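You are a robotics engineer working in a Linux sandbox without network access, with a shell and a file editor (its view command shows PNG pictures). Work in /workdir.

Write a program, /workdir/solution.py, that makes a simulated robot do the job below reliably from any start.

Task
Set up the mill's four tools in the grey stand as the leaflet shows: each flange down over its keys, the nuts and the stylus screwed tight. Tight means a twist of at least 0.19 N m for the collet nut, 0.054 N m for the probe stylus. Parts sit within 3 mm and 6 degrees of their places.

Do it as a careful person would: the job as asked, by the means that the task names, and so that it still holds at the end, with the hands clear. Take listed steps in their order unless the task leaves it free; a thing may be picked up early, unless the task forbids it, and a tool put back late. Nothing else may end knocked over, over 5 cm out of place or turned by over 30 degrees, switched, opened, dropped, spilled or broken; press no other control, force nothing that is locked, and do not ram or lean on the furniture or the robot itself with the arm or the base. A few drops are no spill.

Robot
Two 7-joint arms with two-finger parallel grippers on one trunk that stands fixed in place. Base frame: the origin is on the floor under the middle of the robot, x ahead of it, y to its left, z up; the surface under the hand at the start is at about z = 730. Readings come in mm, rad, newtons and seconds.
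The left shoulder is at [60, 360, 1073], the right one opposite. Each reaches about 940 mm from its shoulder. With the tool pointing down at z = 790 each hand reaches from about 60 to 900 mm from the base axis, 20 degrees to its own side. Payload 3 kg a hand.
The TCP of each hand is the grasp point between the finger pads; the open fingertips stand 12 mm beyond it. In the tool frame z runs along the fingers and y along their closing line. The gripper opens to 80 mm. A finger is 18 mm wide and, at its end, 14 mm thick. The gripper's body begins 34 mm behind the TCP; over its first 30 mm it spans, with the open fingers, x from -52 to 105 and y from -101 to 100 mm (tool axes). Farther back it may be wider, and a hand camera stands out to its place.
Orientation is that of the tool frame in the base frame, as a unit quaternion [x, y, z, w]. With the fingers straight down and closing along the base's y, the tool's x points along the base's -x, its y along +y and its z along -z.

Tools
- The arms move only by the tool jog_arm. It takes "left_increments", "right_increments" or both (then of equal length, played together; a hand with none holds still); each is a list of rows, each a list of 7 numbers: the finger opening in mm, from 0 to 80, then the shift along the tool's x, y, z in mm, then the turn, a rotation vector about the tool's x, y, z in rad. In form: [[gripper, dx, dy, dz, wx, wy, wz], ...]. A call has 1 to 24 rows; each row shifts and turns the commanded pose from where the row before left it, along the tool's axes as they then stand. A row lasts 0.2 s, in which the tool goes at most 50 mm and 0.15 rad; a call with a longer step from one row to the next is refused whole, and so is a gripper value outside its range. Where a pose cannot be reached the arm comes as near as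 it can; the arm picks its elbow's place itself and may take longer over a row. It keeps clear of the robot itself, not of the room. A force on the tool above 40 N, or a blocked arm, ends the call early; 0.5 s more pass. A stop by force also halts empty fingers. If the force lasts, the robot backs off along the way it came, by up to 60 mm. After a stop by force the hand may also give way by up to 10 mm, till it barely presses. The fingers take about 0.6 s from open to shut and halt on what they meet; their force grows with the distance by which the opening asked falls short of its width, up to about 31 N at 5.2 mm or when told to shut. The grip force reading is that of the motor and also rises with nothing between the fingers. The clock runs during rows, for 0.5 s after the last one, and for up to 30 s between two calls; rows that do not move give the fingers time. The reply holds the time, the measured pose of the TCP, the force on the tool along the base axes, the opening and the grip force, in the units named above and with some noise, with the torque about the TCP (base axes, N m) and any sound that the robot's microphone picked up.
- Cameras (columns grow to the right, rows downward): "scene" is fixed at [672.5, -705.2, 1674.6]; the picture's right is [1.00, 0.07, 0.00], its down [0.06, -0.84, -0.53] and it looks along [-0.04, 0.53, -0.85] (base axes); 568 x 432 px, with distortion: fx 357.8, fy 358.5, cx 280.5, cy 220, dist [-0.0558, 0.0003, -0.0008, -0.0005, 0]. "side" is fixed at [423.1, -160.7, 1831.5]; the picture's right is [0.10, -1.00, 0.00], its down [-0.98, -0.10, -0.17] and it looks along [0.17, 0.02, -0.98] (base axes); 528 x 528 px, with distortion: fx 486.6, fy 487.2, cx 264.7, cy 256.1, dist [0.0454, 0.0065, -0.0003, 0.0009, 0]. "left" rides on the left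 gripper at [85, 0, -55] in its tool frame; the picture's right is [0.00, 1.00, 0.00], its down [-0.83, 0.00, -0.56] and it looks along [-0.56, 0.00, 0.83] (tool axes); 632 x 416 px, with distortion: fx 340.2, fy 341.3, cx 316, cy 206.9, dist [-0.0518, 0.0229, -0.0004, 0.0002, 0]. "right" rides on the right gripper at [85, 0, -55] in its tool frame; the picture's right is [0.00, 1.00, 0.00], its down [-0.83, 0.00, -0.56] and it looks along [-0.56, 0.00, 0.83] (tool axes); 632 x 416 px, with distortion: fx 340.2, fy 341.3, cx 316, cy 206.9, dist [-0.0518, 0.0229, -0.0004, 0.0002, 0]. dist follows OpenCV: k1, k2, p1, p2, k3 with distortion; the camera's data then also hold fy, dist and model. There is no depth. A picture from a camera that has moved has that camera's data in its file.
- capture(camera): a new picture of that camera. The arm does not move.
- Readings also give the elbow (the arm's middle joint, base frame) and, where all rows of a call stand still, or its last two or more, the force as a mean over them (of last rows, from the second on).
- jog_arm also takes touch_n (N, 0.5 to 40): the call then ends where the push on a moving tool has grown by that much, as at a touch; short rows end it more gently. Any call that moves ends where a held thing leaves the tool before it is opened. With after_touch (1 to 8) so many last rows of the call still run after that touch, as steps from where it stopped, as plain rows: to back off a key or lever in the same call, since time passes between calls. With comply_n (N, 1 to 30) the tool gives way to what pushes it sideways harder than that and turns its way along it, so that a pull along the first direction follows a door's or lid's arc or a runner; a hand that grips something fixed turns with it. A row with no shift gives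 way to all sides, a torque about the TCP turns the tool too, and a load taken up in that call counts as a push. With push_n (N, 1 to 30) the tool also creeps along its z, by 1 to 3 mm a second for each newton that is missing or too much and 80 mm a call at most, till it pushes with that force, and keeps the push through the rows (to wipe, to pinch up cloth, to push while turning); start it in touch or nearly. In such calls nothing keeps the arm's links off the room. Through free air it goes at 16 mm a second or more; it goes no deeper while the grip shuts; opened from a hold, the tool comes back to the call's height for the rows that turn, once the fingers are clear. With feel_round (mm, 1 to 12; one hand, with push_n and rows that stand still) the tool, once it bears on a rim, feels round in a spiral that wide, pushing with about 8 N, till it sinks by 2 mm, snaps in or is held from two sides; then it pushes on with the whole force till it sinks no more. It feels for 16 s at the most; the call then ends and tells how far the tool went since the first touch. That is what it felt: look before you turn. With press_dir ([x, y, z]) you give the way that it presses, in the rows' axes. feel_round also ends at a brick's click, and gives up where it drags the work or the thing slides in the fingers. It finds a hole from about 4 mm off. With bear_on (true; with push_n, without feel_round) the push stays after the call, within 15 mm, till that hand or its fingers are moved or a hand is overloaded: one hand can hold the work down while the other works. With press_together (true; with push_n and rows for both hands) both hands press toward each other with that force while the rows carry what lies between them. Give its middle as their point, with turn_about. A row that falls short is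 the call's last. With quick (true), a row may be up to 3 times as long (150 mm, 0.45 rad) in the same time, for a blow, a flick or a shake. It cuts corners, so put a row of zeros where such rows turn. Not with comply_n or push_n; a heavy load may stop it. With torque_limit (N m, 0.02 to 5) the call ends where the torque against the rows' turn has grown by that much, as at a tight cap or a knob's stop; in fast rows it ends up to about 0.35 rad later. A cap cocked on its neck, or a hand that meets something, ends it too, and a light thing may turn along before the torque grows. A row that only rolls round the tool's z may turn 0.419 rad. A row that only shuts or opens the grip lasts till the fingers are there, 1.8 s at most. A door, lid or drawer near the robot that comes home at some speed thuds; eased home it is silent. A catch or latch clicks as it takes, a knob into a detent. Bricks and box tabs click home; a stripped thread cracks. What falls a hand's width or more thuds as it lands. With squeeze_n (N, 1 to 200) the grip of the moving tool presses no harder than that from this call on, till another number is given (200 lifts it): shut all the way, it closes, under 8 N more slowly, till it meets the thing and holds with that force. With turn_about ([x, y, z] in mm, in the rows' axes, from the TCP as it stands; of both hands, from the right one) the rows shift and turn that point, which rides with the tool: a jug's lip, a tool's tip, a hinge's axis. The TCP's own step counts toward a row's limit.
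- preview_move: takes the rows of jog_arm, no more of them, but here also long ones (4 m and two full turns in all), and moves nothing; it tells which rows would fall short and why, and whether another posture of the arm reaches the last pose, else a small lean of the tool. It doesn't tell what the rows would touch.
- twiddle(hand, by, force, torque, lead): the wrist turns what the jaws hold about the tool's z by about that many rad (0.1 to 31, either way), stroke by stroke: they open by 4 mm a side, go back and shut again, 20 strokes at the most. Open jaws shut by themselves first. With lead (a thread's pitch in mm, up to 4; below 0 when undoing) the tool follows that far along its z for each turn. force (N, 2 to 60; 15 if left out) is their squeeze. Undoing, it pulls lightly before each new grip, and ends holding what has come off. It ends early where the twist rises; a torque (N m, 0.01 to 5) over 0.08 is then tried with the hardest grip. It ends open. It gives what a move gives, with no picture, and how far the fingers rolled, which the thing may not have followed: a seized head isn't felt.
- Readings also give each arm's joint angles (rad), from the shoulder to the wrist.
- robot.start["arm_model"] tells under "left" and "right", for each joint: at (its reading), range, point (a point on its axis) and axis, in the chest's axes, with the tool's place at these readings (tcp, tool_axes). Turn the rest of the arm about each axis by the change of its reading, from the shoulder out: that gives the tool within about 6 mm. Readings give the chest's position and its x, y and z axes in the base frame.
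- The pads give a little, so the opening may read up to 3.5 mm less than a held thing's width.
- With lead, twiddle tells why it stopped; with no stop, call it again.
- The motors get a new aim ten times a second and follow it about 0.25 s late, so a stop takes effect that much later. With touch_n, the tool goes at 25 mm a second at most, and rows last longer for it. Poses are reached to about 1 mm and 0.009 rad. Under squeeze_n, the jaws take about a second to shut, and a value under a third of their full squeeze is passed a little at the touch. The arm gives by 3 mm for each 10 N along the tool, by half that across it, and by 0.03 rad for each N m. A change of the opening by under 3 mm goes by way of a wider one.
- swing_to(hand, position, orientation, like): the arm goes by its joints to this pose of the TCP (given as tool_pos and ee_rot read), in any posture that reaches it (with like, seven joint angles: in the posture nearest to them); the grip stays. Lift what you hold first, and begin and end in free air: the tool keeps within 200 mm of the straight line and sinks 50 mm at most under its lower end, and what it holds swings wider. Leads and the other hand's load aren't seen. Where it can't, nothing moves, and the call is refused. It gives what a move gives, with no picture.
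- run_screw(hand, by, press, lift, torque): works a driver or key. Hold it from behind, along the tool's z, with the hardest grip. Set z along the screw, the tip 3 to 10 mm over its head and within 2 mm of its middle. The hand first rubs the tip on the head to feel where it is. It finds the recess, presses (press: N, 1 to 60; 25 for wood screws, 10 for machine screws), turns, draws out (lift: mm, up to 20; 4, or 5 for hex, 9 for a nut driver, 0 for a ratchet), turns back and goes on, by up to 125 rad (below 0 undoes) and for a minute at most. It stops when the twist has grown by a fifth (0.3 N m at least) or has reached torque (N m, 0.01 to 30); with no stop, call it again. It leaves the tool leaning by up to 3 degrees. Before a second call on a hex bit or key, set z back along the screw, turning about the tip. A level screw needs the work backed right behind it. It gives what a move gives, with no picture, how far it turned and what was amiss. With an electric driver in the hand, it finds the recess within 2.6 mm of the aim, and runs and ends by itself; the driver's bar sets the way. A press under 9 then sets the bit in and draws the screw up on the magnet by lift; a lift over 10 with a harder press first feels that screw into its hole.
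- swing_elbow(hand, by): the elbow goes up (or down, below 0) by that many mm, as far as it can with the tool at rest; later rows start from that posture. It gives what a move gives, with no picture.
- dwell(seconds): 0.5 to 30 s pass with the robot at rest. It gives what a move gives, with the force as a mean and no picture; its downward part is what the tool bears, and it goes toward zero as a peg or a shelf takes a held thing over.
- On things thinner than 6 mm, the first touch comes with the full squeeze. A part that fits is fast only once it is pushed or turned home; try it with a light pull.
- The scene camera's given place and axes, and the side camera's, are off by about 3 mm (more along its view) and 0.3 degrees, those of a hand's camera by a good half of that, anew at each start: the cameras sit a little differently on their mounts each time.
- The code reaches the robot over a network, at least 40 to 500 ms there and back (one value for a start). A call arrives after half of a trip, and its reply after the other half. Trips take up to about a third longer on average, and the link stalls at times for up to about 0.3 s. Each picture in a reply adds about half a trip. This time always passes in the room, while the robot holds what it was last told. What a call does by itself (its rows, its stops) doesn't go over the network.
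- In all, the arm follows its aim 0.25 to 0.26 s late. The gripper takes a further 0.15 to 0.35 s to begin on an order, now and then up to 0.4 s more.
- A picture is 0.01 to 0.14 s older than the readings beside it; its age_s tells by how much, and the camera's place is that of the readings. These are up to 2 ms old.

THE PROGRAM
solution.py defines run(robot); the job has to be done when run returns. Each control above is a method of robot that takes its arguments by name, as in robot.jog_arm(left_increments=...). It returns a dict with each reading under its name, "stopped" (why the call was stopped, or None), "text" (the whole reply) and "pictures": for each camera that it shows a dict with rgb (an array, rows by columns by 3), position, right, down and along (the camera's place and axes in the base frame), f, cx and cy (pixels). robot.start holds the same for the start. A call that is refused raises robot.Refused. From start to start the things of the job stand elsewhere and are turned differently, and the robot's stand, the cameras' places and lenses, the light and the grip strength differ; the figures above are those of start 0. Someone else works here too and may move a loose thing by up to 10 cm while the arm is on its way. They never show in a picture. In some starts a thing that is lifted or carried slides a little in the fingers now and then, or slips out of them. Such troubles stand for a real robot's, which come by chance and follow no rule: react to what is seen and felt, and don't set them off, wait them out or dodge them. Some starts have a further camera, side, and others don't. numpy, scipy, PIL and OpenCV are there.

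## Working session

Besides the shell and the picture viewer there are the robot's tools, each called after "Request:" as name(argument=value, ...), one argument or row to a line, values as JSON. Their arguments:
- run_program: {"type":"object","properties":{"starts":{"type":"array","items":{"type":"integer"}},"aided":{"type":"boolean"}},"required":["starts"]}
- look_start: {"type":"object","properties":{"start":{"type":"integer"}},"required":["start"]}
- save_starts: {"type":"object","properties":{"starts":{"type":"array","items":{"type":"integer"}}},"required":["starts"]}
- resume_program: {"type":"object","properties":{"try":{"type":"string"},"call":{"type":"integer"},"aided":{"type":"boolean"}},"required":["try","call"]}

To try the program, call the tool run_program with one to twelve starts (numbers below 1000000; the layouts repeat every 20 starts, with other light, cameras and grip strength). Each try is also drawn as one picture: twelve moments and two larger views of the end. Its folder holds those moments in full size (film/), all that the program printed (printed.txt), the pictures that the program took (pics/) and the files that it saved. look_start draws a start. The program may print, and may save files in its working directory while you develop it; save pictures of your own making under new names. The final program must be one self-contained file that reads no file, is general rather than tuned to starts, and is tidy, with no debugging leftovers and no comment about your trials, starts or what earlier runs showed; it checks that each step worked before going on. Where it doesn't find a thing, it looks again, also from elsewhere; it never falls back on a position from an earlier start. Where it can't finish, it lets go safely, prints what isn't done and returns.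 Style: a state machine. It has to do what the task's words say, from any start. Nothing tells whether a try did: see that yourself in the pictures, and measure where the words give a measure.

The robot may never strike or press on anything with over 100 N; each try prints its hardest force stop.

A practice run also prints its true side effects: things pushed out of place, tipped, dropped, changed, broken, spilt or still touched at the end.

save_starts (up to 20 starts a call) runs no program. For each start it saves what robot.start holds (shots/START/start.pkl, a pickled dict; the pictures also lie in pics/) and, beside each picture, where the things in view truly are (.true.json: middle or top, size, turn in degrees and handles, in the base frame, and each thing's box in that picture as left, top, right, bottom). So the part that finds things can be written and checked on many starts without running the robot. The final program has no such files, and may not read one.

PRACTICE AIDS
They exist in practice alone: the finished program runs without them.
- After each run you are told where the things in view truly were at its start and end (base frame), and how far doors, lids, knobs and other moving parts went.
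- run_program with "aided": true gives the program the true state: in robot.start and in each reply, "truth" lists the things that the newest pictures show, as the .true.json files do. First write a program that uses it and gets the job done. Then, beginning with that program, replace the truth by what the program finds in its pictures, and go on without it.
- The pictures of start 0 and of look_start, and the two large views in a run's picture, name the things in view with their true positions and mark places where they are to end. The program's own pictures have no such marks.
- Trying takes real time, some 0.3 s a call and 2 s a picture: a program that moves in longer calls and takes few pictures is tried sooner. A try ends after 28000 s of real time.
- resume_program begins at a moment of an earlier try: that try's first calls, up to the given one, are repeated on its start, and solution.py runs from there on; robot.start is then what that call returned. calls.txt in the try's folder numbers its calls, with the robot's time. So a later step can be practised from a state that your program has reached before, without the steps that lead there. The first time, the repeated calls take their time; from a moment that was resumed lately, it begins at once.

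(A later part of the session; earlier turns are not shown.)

```bash
cd /workdir && ls && wc -l src/* && cat build.py
```

```text
brief.sh
build.py
cams.pkl
data.py
debug.py
ed.py
exp
geo.py
held.py
lab.py
mock.py
mont.py
pics
res.sh
runs
shots
show.sh
solution.py
src
src_016
src_020
src_022
src_024
src_025
start0
story.py
t_aud2.py
t_aud3.py
t_audit.py
t_b.py
t_c.py
t_cal.py
t_ch.py
t_ch2.py
t_col.py
t_find.py
t_free.py
t_fx.py
t_hunt.py
t_o.py
t_ov.py
t_p.py
t_p2.py
t_pr.py
t_pr2.py
t_prof.py
t_q.py
t_rect.py
t_res.py
t_room.py
t_s.py
t_sec.py
t_slip.py
t_stand.py
t_stand2.py
t_stand3.py
v
     5 src/0_doc.txt
    89 src/a_geometry.py
   242 src/b_models.py
   206 src/c_pictures.py
   185 src/d_finding.py
   342 src/e_world.py
   179 src/f_arm.py
   232 src/g_plans.py
   534 src/h_job.py
  2014 total
import glob,sys
s=open('/workdir/src/0_doc.txt').read()+''.join(open(f).read() for f in sorted(glob.glob('/workdir/src/[a-z]_*.py')))
for f in sys.argv[1:]: s+=open(f).read()
compile(s,'solution.py','exec');open('/workdir/solution.py','w').write(s);print(s.count('\n'),'lines')
```

```bash
cd /workdir && cat src/0_doc.txt src/a_geometry.py src/b_*.py
```

```text
"""Sets up the mill's four tools in the stand, in the leaflet's order.

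The right hand does the work and its camera finds everything, by fitting the shapes of the fixtures and parts to
the edges in its pictures. Lengths are in mm and angles in degrees.
"""
import functools
import math
from collections import namedtuple
from typing import NamedTuple

import cv2
import numpy as np
from scipy import ndimage
from scipy.spatial import ConvexHull
from scipy.spatial.transform import Rotation

UP = np.array([0.0, 0.0, 1.0])


# ---------------------------------------------------------------- geometry

def unit(vector):
    vector = np.asarray(vector, float)
    return vector / np.maximum(np.linalg.norm(vector, axis=-1, keepdims=True), 1e-9)


def heading(degrees):
    angle = np.radians(degrees)
    return np.stack([np.cos(angle), np.sin(angle), np.zeros_like(angle)], -1)


def bearing(vector):
    return math.degrees(math.atan2(vector[1], vector[0]))


def wrap(degrees, period=360.0):
    return (degrees + period / 2) % period - period / 2


def tilt(axis):
    return math.degrees(math.acos(np.clip(axis[2], -1, 1)))


def turned(rotvec):
    return cv2.Rodrigues(np.asarray(rotvec, float))[0]


def frame_along(axis, towards):
    """Rows x, y, z of the frame with z along the axis and x on the side of `towards`."""
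    side = unit(np.cross(axis, np.asarray(towards) + [1e-4, 2e-4, 0.0]))
    return np.stack([np.cross(side, axis), side, np.broadcast_to(axis, side.shape)], -2)


def steps(low, high, spacing):
    return np.linspace(low, high, max(2, math.ceil(abs(high - low) / spacing) + 1))


def grid(*ranges):
    return np.stack(np.meshgrid(*ranges, indexing="ij"), -1).reshape(-1, len(ranges))


def ramp(value, zero, one):
    return np.clip((value - zero) / (one - zero), 0.0, 1.0)


Frame = namedtuple("Frame", "place axes")


def to_base(frame, points):
    return frame.place + points @ frame.axes


def to_local(frame, points):
    return (points - frame.place) @ frame.axes.T


Edges = namedtuple("Edges", "points tangents weights")


def join_edges(pieces):
    return Edges(*(np.concatenate(column) for column in zip(*pieces)))


def line_edges(start, end, spacing, weight=1.0):
    start, end = np.asarray(start, float), np.asarray(end, float)
    count = max(1, round(np.linalg.norm(end - start) / spacing))
    share = (np.arange(count)[:, None] + 0.5) / count
    return Edges(start + share * (end - start), np.tile(unit(end - start), (count, 1)), np.full(count, weight))


def circle_edges(centre, radius, spacing):
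    count = max(8, round(2 * math.pi * radius / spacing))
    angles = (np.arange(count) + 0.5) * 360.0 / count
    return Edges(centre + radius * heading(angles), heading(angles + 90), np.ones(count))


# ---------------------------------------------------------------- the hand

SHOULDER, REACH = np.array([60.0, -360.0, 1073.0]), 795.0
PAD = np.array([0.0, 0.0, 3.0])
CAMERA_PLACE, CAMERA_AXIS = np.array([85.0, 0.0, -55.0]), np.array([-0.56, 0.0, 0.83])


def in_reach(points, spare=0.0):
    return np.linalg.norm((points - SHOULDER)[..., :2], axis=-1) < REACH - spare


class Pose(namedtuple("Pose", "place yaw pitch roll", defaults=[0.0])):
    """A pose of the hand. Pitch leans the fingertips away from the camera; roll tips the closing line."""

    @property
    def axes(self):
        """The tool's x, y and z as rows."""
        forward, side = heading(self.yaw), heading(self.yaw + 90)
        cos, sin = math.cos(math.radians(self.roll)), math.sin(math.radians(self.roll))
        up, closing = cos * UP - sin * side, cos * side + sin * UP
        cos, sin = math.cos(math.radians(self.pitch)), math.sin(math.radians(self.pitch))
        return np.array([-cos * forward - sin * up, closing, sin * forward - cos * up])

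    def shifted(self, shift):
        return self._replace(place=self.place + shift)

    def raised(self, height):
        return self.shifted(height * UP)


# ---------------------------------------------------------------- the parts' shapes

class Solid:
    """A turned shape: corners (radius, height, paint of the next face), from the foot up the outside.

    `clarity` is how well its edges show in a picture, compared with those of a plain shape.
    """

    def __init__(self, *profile, clarity=1.0):
        self.clarity = clarity
        self.corners = np.array([corner[:2] for corner in profile], float)
        self.paints = [corner[2] for corner in profile]
        self.radius, self.length = self.corners.max(0)
        self.spacing = math.sqrt(self.radius * self.length) / 14
        self.sides = np.roll(self.corners, -1, 0) - self.corners
        self.normals = unit(self.sides[:, ::-1] * [1, -1])
        section = np.zeros((int(4 * self.length) + 12, int(8 * self.radius) + 12), np.uint8)
        self.zero = np.array([section.shape[1] // 2, 6])
        for mirror in (-4, 4):
            cv2.fillPoly(section, [(self.corners * [mirror, 4] + self.zero).round().astype(np.int32)], 1)
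        self.core = cv2.erode(section, np.ones((5, 5), np.uint8))
        self.looks = {}
        hull = np.r_[self.corners, self.corners * [-1, 1]]
        hull = hull[ConvexHull(hull).vertices]
        faces = np.roll(hull, -1, 0) - hull
        faces = faces[(faces[:, 1] > -1e-6) & (np.linalg.norm(faces, axis=1) > 0.2 * self.radius + 0.08 * self.length)]
        self.rests = unit(faces)[:, 0]      # the upward part of its axis in each way that it can lie
        self.rest_shares = np.linalg.norm(faces, axis=1) / np.linalg.norm(faces, axis=1).sum()

    @functools.lru_cache(maxsize=None)
    def skin(self, spacing):
        """Points all over the surface."""
        rings = [corner + share * side for corner, side in zip(self.corners, self.sides)
                 for share in steps(0, 1, spacing / np.linalg.norm(side))[:-1]]
        return np.concatenate([circle_edges(height * UP, radius, spacing).points for radius, height in rings])

    def seen(self, points, eye):
        """Which points are not hidden by the solid itself."""
        way = points[:, None] + unit(eye - points)[:, None] * np.geomspace(1, 1.5 * self.length, 48)[:, None]
        column = np.minimum(4 * np.hypot(way[..., 0], way[..., 1]) + self.zero[0], self.core.shape[1] - 1)
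        row = np.clip(4 * way[..., 2] + self.zero[1], 0, self.core.shape[0] - 1)
        return ~self.core[row.astype(int), column.astype(int)].any(1)

    def facing(self, face, points, eye):
        outward = unit(points * [1, 1, 0])
        return ((self.normals[face, 0] * outward + self.normals[face, 1] * UP) * unit(eye - points)).sum(1)

    def outline(self, eye, floor=-1.0, spacing=None):
        """The edges seen from `eye`, given in the solid's frame, that lie above the height `floor`."""
        spacing, pieces = spacing or self.spacing, []
        away, side = math.hypot(*eye[:2]), bearing(eye)
        for k, (radius, height) in enumerate(self.corners):
            if radius > 0:
                rim = circle_edges(height * UP, radius, spacing)
                fronts = [self.facing(face, rim.points, eye) > 0 for face in (k - 1, k)]
                sharp = self.normals[k - 1] @ self.normals[k] < 0.8
                inner = 0.8 if self.paints[k - 1] != self.paints[k] else 0.3 * sharp
                weights = np.where(fronts[0] != fronts[1], 1.0, inner * fronts[0])
                pieces.append(rim._replace(weights=weights))
            outward, upward = self.normals[k]
            cosine = (radius - upward * (eye[2] - height) / outward) / max(away, 1e-6) if outward > 0.05 else 2
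            if abs(cosine) < 1 and np.linalg.norm(self.sides[k]) > 0.7 * spacing:
                for sign in (-1, 1):
                    span = np.array([heading(side + sign * math.degrees(math.acos(cosine))), UP])
                    pieces.append(line_edges(self.corners[k] @ span, (self.corners[k] + self.sides[k]) @ span, spacing))
        edges = join_edges(pieces)
        weights = edges.weights * np.linalg.norm(np.cross(edges.tangents, unit(eye - edges.points)), axis=1)
        keep = (weights > 0.05) & (edges.points[:, 2] > floor)
        keep[keep] = self.seen(edges.points[keep], eye)
        return Edges(edges.points[keep], edges.tangents[keep], weights[keep])

    def patches(self, eye, floor):
        """Points on the faces seen from `eye`, by paint, with the area that each stands for."""
        found = {}
        for k, paint in enumerate(self.paints):
            count = math.ceil(np.linalg.norm(self.sides[k]) / (2 * self.spacing))
            for share in (np.arange(count) + 0.5) / count if paint else ():
                radius, height = self.corners[k] + share * self.sides[k]
                points = circle_edges(height * UP, radius, 2 * self.spacing).points
                area = self.facing(k, points, eye) * radius * np.linalg.norm(self.sides[k]) / count / len(points)
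                keep = (area > 0) & (height > floor) & self.seen(points, eye)
                found.setdefault(paint, []).append(np.c_[points[keep], area[keep]])
        return {paint: np.concatenate(rows) for paint, rows in found.items() if sum(map(len, rows))}

    def look(self, slant, floor):
        """A thinned outline and paint samples, for an eye `slant` degrees off the axis on the x side."""
        if (slant, floor) not in self.looks:
            eye = self.length / 2 * UP + 250 * np.array([math.sin(math.radians(slant)), 0, math.cos(math.radians(slant))])
            edges = self.outline(eye, floor)
            chosen = thinned(edges.weights, 64)
            patches = {paint: (rows[thinned(rows[:, 3], 16), :3], rows[:, 3].sum() ** 0.3)
                       for paint, rows in self.patches(eye, floor).items()}
            self.looks[slant, floor] = edges.points[chosen], edges.tangents[chosen], patches
        return self.looks[slant, floor]


def thinned(weights, count):
    total = np.cumsum(weights)
    return np.searchsorted(total, (np.arange(count) + 0.5) / count * total[-1]) if len(total) else []


def holder_shape(*nose):
    shank = ((0, 0), (8, 0), (9.3, 1.5), (9.3, 6.5), (6.7, 8), (6.7, 22), (12.4, 22.3), (22.2, 89))
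    flange = ((31.3, 89), (31.3, 96), (27, 99), (27, 102), (31.3, 104.6), (31.3, 112.6))
    return Solid(*((*corner, "steel") for corner in shank + flange), *nose, clarity=0.8)


def collet_shape(paint, bore):
    return Solid((bore, 0, "steel"), (9.2, 0, "steel"), (12.2, 21.4, paint), (12.3, 30.3, paint), (10.5, 30.5, paint),
                 (10.3, 34.5, paint), (bore + 0.4, 34.5, None))


def cutter_shape(paint, radius, length, point):
    return Solid((0, 0, paint), (radius, 0, paint), (radius, 0.5 * length, paint),
                 (radius - 0.4, length - point, paint), (0, length, None), clarity=0.85 if paint == "steel" else 1.0)


FLANGE_MIDDLE, FLANGE_WIDTH = 100.8, 23.6
CHUCK = holder_shape((18.7, 112.7, "black"), (18.7, 122, "black"), (15.6, 125, "black"), (16, 135, "steel"),
                     (15.8, 144.5, "black"), (15.2, 146.3, "black"), (13, 146.4, "black"), (13, 125, "black"),
                     (0, 125, None))
PROBE = holder_shape((21.6, 112.7, "black"), (21.6, 145, "red"), (21.6, 151, "red"), (15, 156, "red"), (9, 156, "steel"),
                     (8.8, 165.5, "steel"), (3.6, 165.5, None), (3.5, 158, None), (0, 158, None))
NUT = Solid((16, 0.2, "black"), (21, 0.3, "black"), (20.8, 21, "black"), (18, 24.5, "black"), (11.4, 24.5, "black"),
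            (11, 20, "black"), (16, 20, "black"))
STYLUS = Solid((0, 0, "steel"), (3, 0, "steel"), (3, 7, "steel"), (7, 7, "steel"), (6.9, 21.5, "steel"),
               (2, 23, "steel"), (2, 43.4, "red"), (2.9, 45.7, "red"), (1.7, 48, "red"), (0, 48.7, None), clarity=0.85)


# ---------------------------------------------------------------- the fixtures

class Fixture:
    """A flat-topped thing bolted to the bench. Its frame lies in the middle of its top, x along its length.

    `marks` help to know it: each is a paint and the points, all at one height, that show it.
    """

    def __init__(self, paint, half_length, half_width, height, *marks):
        self.paint, self.half, self.height, self.marks = paint, np.array([half_length, half_width]), height, marks
        self.frame = None

    def corners(self, extra=(0, 0)):
        return to_base(self.frame, np.c_[(self.half + extra) * [[1, 1], [1, -1], [-1, -1], [-1, 1]], np.zeros(4)])

    def covers(self, points):
        return (np.abs(to_local(self.frame, points)[..., :2]) < self.half).all(-1)

    def outline(self, view, frame):
        eye, pieces = to_local(frame, view.eye), []
        for k in (0, 1):
            for sign in (-1, 1):
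                middle, along = sign * (self.half[k] - 0.2) * np.eye(3)[k], (self.half[1 - k] - 10) * np.eye(3)[1 - k]
                pieces.append(line_edges(middle - along - UP, middle + along - UP, 6,
                                         float(sign * eye[k] < self.half[k] - 18)))
        return join_edges(pieces)


class Rack(Fixture):
    FLANGES = np.concatenate([circle_edges(middle, 25, 8).points for middle in grid((-41, 41), (-41, 41), [23])])

    def __init__(self):
        super().__init__("gold", 84, 80, 94, ("steel", self.FLANGES))


class Stand(Fixture):
    POCKETS = np.array([-123.0, -41.0, 41.0, 123.0])[:, None] * [1, 0, 0]
    KEYS = np.concatenate([POCKETS + [-28.5, 0, 7], POCKETS + [28.5, 0, 7]])
    LABELS = ("red", "green", "blue")

    def __init__(self):
        super().__init__("slate", 172, 48, 94, ("gold", self.KEYS))

    def pocket(self, number):
        return to_base(self.frame, self.POCKETS[number])

    def shelters(self, points):
        """Which points lie under the front of the plate, between the legs and before the holders' shanks."""
        along, behind, rise = to_local(self.frame, points).T
        return (abs(along) < 155) & (behind > -75) & (behind < -22) & (rise < -28)

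    def way_out(self, hand, points):
        """The shift that draws these tool-frame points out from under the plate, on the hand's side."""
        _, side, height = to_local(self.frame, hand.place)
        along, across, rise = to_local(self.frame, to_base(hand, points)).T
        depths = (self.half[1] - np.sign(side) * across)[(abs(along) < self.half[0]) & (rise < 0)]
        if height > 0 or depths.max(initial=0.0) < 0.5:
            return np.zeros(3)
        return np.sign(side) * (depths.max() + 15) * self.frame.axes[1]

    def outline(self, view, frame):
        eye, pieces = to_local(frame, view.eye), [super().outline(view, frame)]
        for pocket in self.POCKETS[1:3]:
            rim = circle_edges(pocket - UP, 22.7, 4)
            outward = unit(rim.points - pocket)
            pieces.append(rim._replace(weights=1.0 * (outward @ unit(eye - pocket) > 0.15) * (abs(outward[:, 1]) > 0.55)))
        for key in self.KEYS:
            for k, half in enumerate((4.5, 6.0)):
                for sign in (-1, 1):
                    middle, along = key + sign * half * np.eye(3)[k], 3.5 * np.eye(3)[1 - k]
                    pieces.append(line_edges(middle - along, middle + along, 3.5, float(sign * (eye - key)[k] < 0)))
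        return join_edges(pieces)

    def face(self, views):
        """Turns the frame so that the pockets count as their coloured labels do, with y pointing to the back."""
        def labels_shown(frame):
            return max(np.mean([view.paint(paint, to_base(frame, pocket + patch))
                                for paint, pocket in zip(self.LABELS, self.POCKETS)]) for view in views)

        patch = grid(steps(-10, 10, 4), [-49.0], steps(-18, -6, 4))
        self.frame = max(self.frame, Frame(self.frame.place, self.frame.axes * [[-1], [-1], [1]]), key=labels_shown)
```

```bash
cd /workdir && cat src/c_*.py src/d_*.py
```

```text
# ---------------------------------------------------------------- pictures

PAINTS = ("red", "green", "blue", "gold", "black", "steel", "slate", "white")


class Camera:
    """What is learnt about the hand camera: its white point and the errors of its stated place."""

    def __init__(self):
        self.white = np.full(3, 220.0)
        self.offset = np.zeros(3)
        self.mount = np.zeros(6)

    def align(self, views):
        """Ties the camera's stated places to the readings of the hand, which is what the arm is steered by."""
        self.offset = np.mean([to_base(view.hand, CAMERA_PLACE) - view.place for view in views], 0)

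    def balance(self, views):
        pixels = np.concatenate([view.rgb[::2, ::2].reshape(-1, 3) for view in views])
        pale = pixels.min(1)
        self.white = pixels[pale >= np.percentile(pale, 97)].mean(0)
        for view in views:
            view.cache.clear()


class View:
    """One picture, with the maps that shapes are matched against."""

    def __init__(self, picture, camera, hand, opening):
        self.camera, self.hand, self.rgb, self.cache = camera, hand, picture["rgb"], {}
        self.place = np.array(picture["position"], float)
        self.axes = np.array([picture["right"], picture["down"], picture["along"]], float)
        self.focal = np.array([picture["f"], picture.get("fy", picture["f"])])
        self.middle = np.array([picture["cx"], picture["cy"]])
        self.distortion = np.array(picture.get("dist", np.zeros(5)), float)
        self.clear = np.zeros(self.rgb.shape[:2], np.uint8)
        self.clear[3:-3, 3:-3] = 1
        self.heeded = np.ones(self.clear.shape, np.float32)
        for side in (-1, 1):
            for thickness, depths in ((14.5, (-7, 12.5)), (28, (-36, -7))):
                box = grid((-10, 10), side * (opening / 2 + np.array([-1, thickness])), depths)
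                corners = self.project(to_base(hand, box), distort=False)
                cv2.fillConvexPoly(self.clear, cv2.convexHull(corners.round().astype(np.int32)), 0)

    def pose(self, mount=None):
        mount = self.camera.mount if mount is None else mount
        return self.place + self.camera.offset + mount[:3] @ self.axes, turned(mount[3:]) @ self.axes

    @property
    def eye(self):
        return self.pose()[0]

    def project(self, points, mount=None, distort=True):
        eye, axes = self.pose(mount)
        seen = (points - eye) @ axes.T
        flat = np.clip(seen[..., :2] / np.maximum(seen[..., 2:], 1.0), -3, 3)
        if distort:
            k1, k2, p1, p2, k3 = self.distortion
            x, y = flat[..., 0], flat[..., 1]
            rr = np.minimum(x * x + y * y, 1.6)
            scale = 1 + rr * (k1 + rr * (k2 + rr * k3))
            flat = np.stack([x * scale + 2 * p1 * x * y + p2 * (rr + 2 * x * x),
                             y * scale + 2 * p2 * x * y + p1 * (rr + 2 * y * y)], -1)
        return flat * self.focal + self.middle

    def ground(self, pixels, height):
        """Where the rays through these pixels cross the given height."""
        eye, axes = self.pose()
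        flat = ((pixels - self.middle) / self.focal).reshape(-1, 1, 2)
        flat = cv2.undistortPoints(flat, np.eye(3), self.distortion).reshape(-1, 2)
        rays = np.c_[flat, np.ones(len(flat))] @ axes
        return eye + rays * ((height - eye[2]) / np.minimum(rays[:, 2], -0.05))[:, None]

    def read(self, image, pixels):
        """The image's values at the nearest pixels; its border stands for what lies outside."""
        rows, columns = image.shape[:2]
        index = np.rint(pixels).astype(int)
        return image[np.clip(index[..., 1], 0, rows - 1), np.clip(index[..., 0], 0, columns - 1)]

    def paint(self, name, points):
        pixels = self.project(points)
        return self.read(self.paints[..., PAINTS.index(name)], pixels) * self.read(self.clear, pixels)

    def discount(self, points, share):
        """Heeds the edges within the outline of these points only by that share."""
        hull, inside = cv2.convexHull(self.project(points).round().astype(np.int32)), np.zeros_like(self.clear)
        cv2.fillConvexPoly(inside, hull, 1)
        self.heeded[cv2.dilate(inside, None, iterations=2) > 0] *= share
        self.cache.clear()

    def ignore(self, points):
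        """Does not heed the edges that run through these points."""
        line = np.zeros_like(self.clear)
        columns, rows = np.clip(np.rint(self.project(points)), 0, np.array(line.shape[::-1]) - 1).astype(int).T
        line[rows, columns] = 1
        self.heeded[cv2.dilate(line, None, iterations=3) > 0] = 0
        self.cache.clear()

    def cached(self, key, make):
        if key not in self.cache:
            self.cache[key] = make()
        return self.cache[key]

    @property
    def colours(self):
        return self.cached("colours", lambda: cv2.GaussianBlur(
            (self.rgb / self.camera.white).astype(np.float32), (0, 0), 0.7))

    @property
    def paints(self):
        """How well each pixel fits each paint, from 0 to 1."""
        def make():
            r, g, b = np.moveaxis(self.colours, -1, 0)
            value = self.colours.max(-1)
            scale = value + 0.04
            strength = (value - self.colours.min(-1)) / scale
            return np.stack([
                ramp((r - np.maximum(g, b)) / scale, 0.2, 0.38) * ramp((g - b) / scale, 0.22, 0.12),
                ramp((g - np.maximum(r, b)) / scale, 0.08, 0.25),
                ramp((b - r) / scale, 0.2, 0.36) * ramp((b - g) / scale, 0.08, 0.18),
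                ramp((g - b) / scale, 0.29, 0.42) * ramp((r - g) / scale, -0.1, 0.0),
                ramp(value, 0.38, 0.22) * ramp(strength, 0.45, 0.25),
                ramp(value, 0.2, 0.35) * ramp(strength, 0.4, 0.15),
                ramp((b - r) / scale, -0.03, 0.05) * ramp(value, 0.75, 0.6) * ramp(value, 0.12, 0.2),
                ramp(value, 0.33, 0.45) * ramp(strength, 0.26, 0.17) * ramp((b - r) / scale, 0.08, 0.03),
            ], -1)
        return self.cached("paints", make)

    def grain(self, blur):
        """Direction of the heeded edges as (cos, sin) of twice their normal's angle, faded where they are faint."""
        def make():
            tone = cv2.GaussianBlur(np.sqrt(self.colours), (0, 0), blur)
            gx, gy = (cv2.Sobel(tone, cv2.CV_32F, *order, scale=0.125) for order in ((1, 0), (0, 1)))
            xx, yy, xy = (gx * gx).sum(-1), (gy * gy).sum(-1), (gx * gy).sum(-1)
            heeded = cv2.dilate(self.heeded, np.ones((3, 3), np.uint8), iterations=round(blur))
            return np.stack([xx - yy, 2 * xy], -1) * (heeded / (xx + yy + (0.03 / (blur + 0.5)) ** 2))[..., None]
        return self.cached(blur, make)

    def normals(self, points, tangents, mount=None):
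        pixels = self.project(points, mount)
        along = unit(self.project(points + 0.2 * tangents, mount) - pixels)
        return pixels, np.stack([-along[..., 1], along[..., 0]], -1)

    def nearest_edges(self, pixels, normals, reach):
        """For each pixel: the offset along its normal to the likeliest edge, and how distinct that is."""
        offsets = np.arange(-reach - 1.0, reach + 1.01, 0.25)
        where = (pixels[:, None] + offsets[:, None] * normals[:, None]).astype(np.float32)
        profile = cv2.remap(self.colours, where[..., 0], where[..., 1], cv2.INTER_CUBIC)
        slope = np.linalg.norm(profile[:, 4:] - profile[:, :-4], axis=-1) / np.sqrt(
            np.maximum(profile.mean((1, 2)), 0.1))[:, None]
        offsets = offsets[2:-2]
        before, peak, after = slope[:, :-2], slope[:, 1:-1], slope[:, 2:]
        merit = peak * ((peak >= before) & (peak > after)) * np.exp(-0.5 * (offsets[1:-1] / (0.7 * reach)) ** 2)
        best = (np.arange(len(pixels)), merit.argmax(1))
        bend = np.maximum(2 * peak[best] - before[best] - after[best], 1e-6)
        offset = offsets[1:-1][best[1]] + 0.25 * np.clip(0.5 * (after[best] - before[best]) / bend, -1, 1)
        return offset, ramp(peak[best], 0.015, 0.08) * (merit[best] > 0)


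Fit = namedtuple("Fit", "frame mount support")


def fit_edges(outline, frame, views, slack, mount_slack=0.0, reaches=(4, 2.5, 2, 1.5, 1.5)):
    """Moves a rigid model until its edges lie on those of the pictures.

    outline(view, frame) gives the visible edges in the model's own frame. slack is how far each of the three
    shifts and three turns (in that frame) may be off, 0 for not at all; mount_slack likewise for the camera.
    """
    slack = np.r_[slack, np.broadcast_to(mount_slack, 6)]
    free = np.flatnonzero(slack)
    mount = views[0].camera.mount

    def placed(state):
        return Fit(Frame(to_base(frame, state[:3]), turned(state[3:6]).T @ frame.axes), mount + state[6:], 0.0)

    def misses(state, matches):
        now = placed(state)
        return np.concatenate([((view.project(to_base(now.frame, points), now.mount) - goals) * normals).sum(1)
                               for view, points, goals, normals, _, _ in matches])

    state, support = np.zeros(12), 0.0
    for reach in reaches:
        now, matches = placed(state), []
        for view in views:
            edges = outline(view, now.frame)
            pixels, normals = view.normals(to_base(now.frame, edges.points), edges.tangents @ now.frame.axes, now.mount)
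            use = (view.read(view.clear, pixels) > 0) & (edges.weights > 0)
            if use.any():
                offset, distinct = view.nearest_edges(pixels[use], normals[use], reach)
                matches.append((view, edges.points[use], pixels[use] + offset[:, None] * normals[use], normals[use],
                                distinct, edges.weights[use]))
        if not matches:
            break
        distinct, weights = (np.concatenate([match[k] for match in matches]) for k in (4, 5))
        miss = misses(state, matches)
        slopes = np.stack([(misses(state + 1e-4 * np.eye(12)[k], matches) - miss) / 1e-4 for k in free], 1)
        for _ in range(6):
            trust = distinct * weights / (1 + (miss / (0.3 * reach)) ** 2)
            step = -np.linalg.solve(slopes.T @ (slopes * trust[:, None]) + np.diag(slack[free] ** -2.0),
                                    slopes.T @ (trust * miss) + state[free] / slack[free] ** 2)
            state[free] += step
            miss = miss + slopes @ step
        support = float(np.average(ramp(distinct, 0, 0.4) * ramp(np.abs(miss), 1.3, 0.7), weights=weights))
    return placed(state)._replace(support=support)


# ---------------------------------------------------------------- finding things

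AREA = ((250.0, 1050.0), (-950.0, 550.0))


def plan_view(views, paint, height, cell):
    """The paint as it would lie at that height, seen from above; rows run along x, columns along y."""
    xs, ys = (np.arange(*span, cell) for span in AREA)
    points = grid(xs, ys, [height])
    steepness = np.array([unit(view.eye - points)[:, 2] for view in views]) ** 8
    total = (steepness * [view.paint(paint, points) for view in views]).sum(0)
    count = (steepness * [view.read(view.clear, view.project(points)) for view in views]).sum(0)
    return (total / np.maximum(count, 1e-9)).reshape(len(xs), len(ys)).astype(np.float32)


def find_fixture(fixture, views, bench):
    """Looks for a patch of the fixture's paint and size, and fits its outline. True if it is there."""
    cell, top = 4.0, bench + fixture.height
    painted = plan_view(views, fixture.paint, top, cell)
    marks = [(plan_view(views, paint, top + points[0, 2], cell), points[:, :2]) for paint, points in fixture.marks]
    offsets = cell * np.arange(-50, 51)
    best = (-np.inf, None)
    for yaw in range(0, 180, 3):
        axes = frame_along(UP, heading(yaw))
        local = (grid(offsets, offsets, [0.0]) @ axes.T).reshape(len(offsets), len(offsets), 3)[..., :2]
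        beyond = (np.abs(local) - fixture.half).max(-1)
        inside, outside = (beyond < 0) & (beyond > -14), (beyond > 0) & (beyond < 14)
        score = cv2.filter2D(painted, -1, inside / inside.sum() - outside / outside.sum())
        for marked, points in marks:
            near = (np.abs(local[..., None, :] - points).max(-1) < 5).any(-1)
            score += 0.5 * cv2.filter2D(marked, -1, near / near.sum())
        spot = np.unravel_index(score.argmax(), score.shape)
        if score[spot] > best[0]:
            best = score[spot], Frame(np.r_[np.array(AREA)[:, 0] + cell * np.array(spot), top], axes)
    fit = fit_edges(fixture.outline, best[1], views, (5, 5, 0, 0, 0, 0.05), reaches=(7, 5, 3, 2, 2))
    if best[0] > 0.45 and fit.support > 0.25:
        fixture.frame = fit.frame
    return fixture.frame is not None


def likeness(solid, centres, axes, views, floor, blur):
    """How much the pictures look like the solid at each of these poses, from 0 to about 1."""
    axes = np.broadcast_to(axes, centres.shape)
    feet = centres - axes * solid.length / 2
    total, shown = np.zeros(len(centres)), np.zeros(len(centres))
    for view in views:
        towards = unit(view.eye - centres)
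        frames = frame_along(axes, towards)
        slants = 6 * np.rint(np.degrees(np.arccos(np.clip((axes * towards).sum(1), -1, 1))) / 6).astype(int)
        slants[view.read(view.clear, view.project(centres + axes * floor / 2)) == 0] = -1
        for slant in np.unique(slants[slants >= 0]):
            these = slants == slant
            points, tangents, patches = solid.look(slant, floor)
            if not len(points):
                continue
            pixels, normals = view.normals(feet[these, None] + points @ frames[these], tangents @ frames[these])
            grain, clear = view.read(view.grain(blur), pixels), view.read(view.clear, pixels)
            nx, ny = normals[..., 0], normals[..., 1]
            edges = ((grain[..., 0] * (nx * nx - ny * ny) + grain[..., 1] * 2 * nx * ny) * clear).mean(1)
            paint = np.average([view.paint(name, feet[these, None] + spots @ frames[these]).mean(1)
                                for name, (spots, _) in patches.items()],
                               0, [weight for _, weight in patches.values()])
            total[these] += edges * (0.25 + 0.75 * paint)
            shown[these] += clear.mean(1)
    return total / (shown + 0.1) / solid.clarity


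Sighting = namedtuple("Sighting", "score foot axis floor")
SURE, LIKELY, FAINT = 0.45, 0.31, 0.2      # scores

# The slack of a fit: three shifts and three turns.
LOOSE, UPRIGHT, STANDING = (3, 3, 3, 0.1, 0.1, 0), (3, 3, 3, 0, 0, 0), (3, 3, 0, 0, 0, 0)
LYING, HELD = (0, 3, 3, 0.1, 0, 0), (0.1, 0.1, 3, 0, 0, 0)


def peaks(solid, centres, axes, scores, count):
    """The indices of the best poses that differ from each other."""
    axes, left, chosen = np.broadcast_to(axes, centres.shape), scores.copy(), []
    while len(chosen) < count and left.max() > 0.05:
        chosen.append(left.argmax())
        near = np.linalg.norm(centres - centres[chosen[-1]], axis=1) < max(6.0, 0.4 * solid.radius)
        left[near & (axes @ axes[chosen[-1]] > 0.95)] = 0
    return chosen


def polish(solid, foot, axis, floor, views, slack):
    """Fits one pose to the pictures' edges, with that slack in a frame whose y is level."""
    def outline(view, frame):
        return solid.outline(to_local(frame, view.eye), floor)

    frame = fit_edges(outline, Frame(foot, frame_along(axis, UP)), views, slack).frame
    axis = frame.axes[2]
    score = likeness(solid, (frame.place + axis * solid.length / 2)[None], axis, views, floor, 0.7)[0]
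    return Sighting(float(score), frame.place, axis, floor)


def sightings(solid, centres, axes, floor, views, slack, count):
    """The best fits that start from the likeliest of the given poses, best first."""
    if not len(centres):
        return []
    axes = np.broadcast_to(axes, centres.shape)
    scores = np.concatenate([likeness(solid, centres[k:k + 4000], axes[k:k + 4000], views, floor, 1.5)
                             for k in range(0, len(centres), 4000)])
    found = [polish(solid, centres[k] - axes[k] * solid.length / 2, axes[k], floor, views, slack)
             for k in peaks(solid, centres, axes, scores, count)]
    return sorted(found, key=lambda sighting: -sighting.score)


def slot_bearing(foot, views):
    """The direction of the two drive slots in the flange of an upright holder."""
    angles = np.arange(0.0, 180.0, 0.5)
    walls = join_edges([line_edges((sign * 23.5, side * 8, 112.6), (sign * 29.5, side * 8, 112.6), 1.0)
                        for sign in (-1, 1) for side in (-1, 1)])
    frames = frame_along(UP, heading(angles))
    score = np.zeros(len(angles))
    for view in views:
        points = foot + walls.points @ frames
        beside = (-np.sign(walls.points[:, 1:2]) * [0, 1.5, 0]) @ frames
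        inside, outside = (view.paint("steel", points + sign * beside) for sign in (1, -1))
        pixels, normals = view.normals(points, walls.tangents @ frames)
        grain = view.read(view.grain(0.7), pixels)
        nx, ny = normals[..., 0], normals[..., 1]
        edges = grain[..., 0] * (nx * nx - ny * ny) + grain[..., 1] * 2 * nx * ny
        score += (np.maximum(edges, 0) * np.maximum(outside - inside + 0.2, 0)).mean(1)
    return float(angles[ndimage.gaussian_filter1d(score, 3, mode="wrap").argmax()])


def rest_height(solid, axes):
    """How high the solid's middle is when it touches a level surface with its axis in these directions."""
    sine = np.sqrt(np.maximum(1 - axes[:, 2:] ** 2, 0))
    return (solid.corners[:, 0] * sine - (solid.corners[:, 1] - solid.length / 2) * axes[:, 2:]).max(1)


def hunt(solid, spots, views, count, tries=8000):
    """Searches for the solid in any attitude over these points of the surface under it; best fits first."""
    if not len(spots):
        return []
    random = np.random.default_rng(0)
    askew = random.random(tries) < 0.25
    rise = np.where(askew, random.uniform(-0.9, 1, tries), random.choice(solid.rests, tries, p=solid.rest_shares))
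    axes = heading(random.uniform(0, 360, tries)) * np.sqrt(1 - rise ** 2)[:, None] + rise[:, None] * UP
    centres = spots[random.integers(len(spots), size=tries)] + random.uniform(-2, 2, (tries, 3)) * [1, 1, 0]
    centres[:, 2] += rest_height(solid, axes) + askew * random.uniform(-8, 12, tries)
    reach = np.linalg.norm(views[0].eye - spots.mean(0)) / views[0].focal[0]
    for blur, keep in ((3.0, 40), (2.0, 24), (1.5, 3 * count)):
        best = peaks(solid, centres, axes, likeness(solid, centres, axes, views, -1, blur), keep)
        if not best:
            return []
        jitter = random.normal(size=(2, len(best), 60, 3)) * np.linspace(0, 1.5, 60)[:, None] * blur * reach
        centres = (centres[best, None] + jitter[0]).reshape(-1, 3)
        axes = unit(axes[best, None] + jitter[1] * 2 / solid.length).reshape(-1, 3)
    centres, axes = np.r_[centres, centres], np.r_[axes, -axes]
    return sightings(solid, centres, axes, -1, views, LOOSE, count)


def fluted_end_up(solid, sighting, views):
    """Whether a cutter's far end shows more pattern than its foot, as it does the right way round."""
    pattern = np.zeros(2)
    for view in views:
        frame = Frame(sighting.foot, frame_along(sighting.axis, view.eye - sighting.foot))
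        for end, span in enumerate(((0.08, 0.4), (0.6, 0.92))):
            lines = solid.radius * heading(steps(-50, 50, 10))[:, None] + \
                    steps(*(solid.length * np.array(span)), 1.5)[:, None] * UP
            pixels = view.project(to_base(frame, lines))
            tone = np.sqrt(view.read(view.colours, pixels).mean(-1))
            pattern[end] += np.median(np.abs(tone[:, 2:] - tone[:, :-2]).mean(1))
    return pattern[1] > pattern[0]


def new_edges(view, earlier, height):
    """Marks the sharp edges that were not in an earlier picture taken from about the same place."""
    def sharpness(tone):
        return np.sqrt(sum(cv2.Sobel(tone, cv2.CV_32F, *order, scale=0.125) ** 2 for order in ((1, 0), (0, 1))).sum(-1))

    rows, columns = view.clear.shape
    pixels = grid(np.arange(rows), np.arange(columns))[:, ::-1].astype(float)
    back = earlier.project(view.ground(pixels, height)).reshape(rows, columns, 2).astype(np.float32)
    before = cv2.remap(earlier.colours, back[..., 0], back[..., 1], cv2.INTER_LINEAR, borderMode=cv2.BORDER_REPLICATE)
    now, before = np.sqrt(view.colours), np.sqrt(before)
    before *= np.median(now / np.maximum(before, 0.05), (0, 1))
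    differs = np.maximum(now - cv2.dilate(before, None), cv2.erode(before, None) - now).max(-1) > 0.04
    fresh = (sharpness(now) > 0.02) & (sharpness(now - before) > 0.02) & (cv2.dilate(differs.astype(np.uint8), None) > 0)
    return (fresh * view.clear).astype(np.float32)
```

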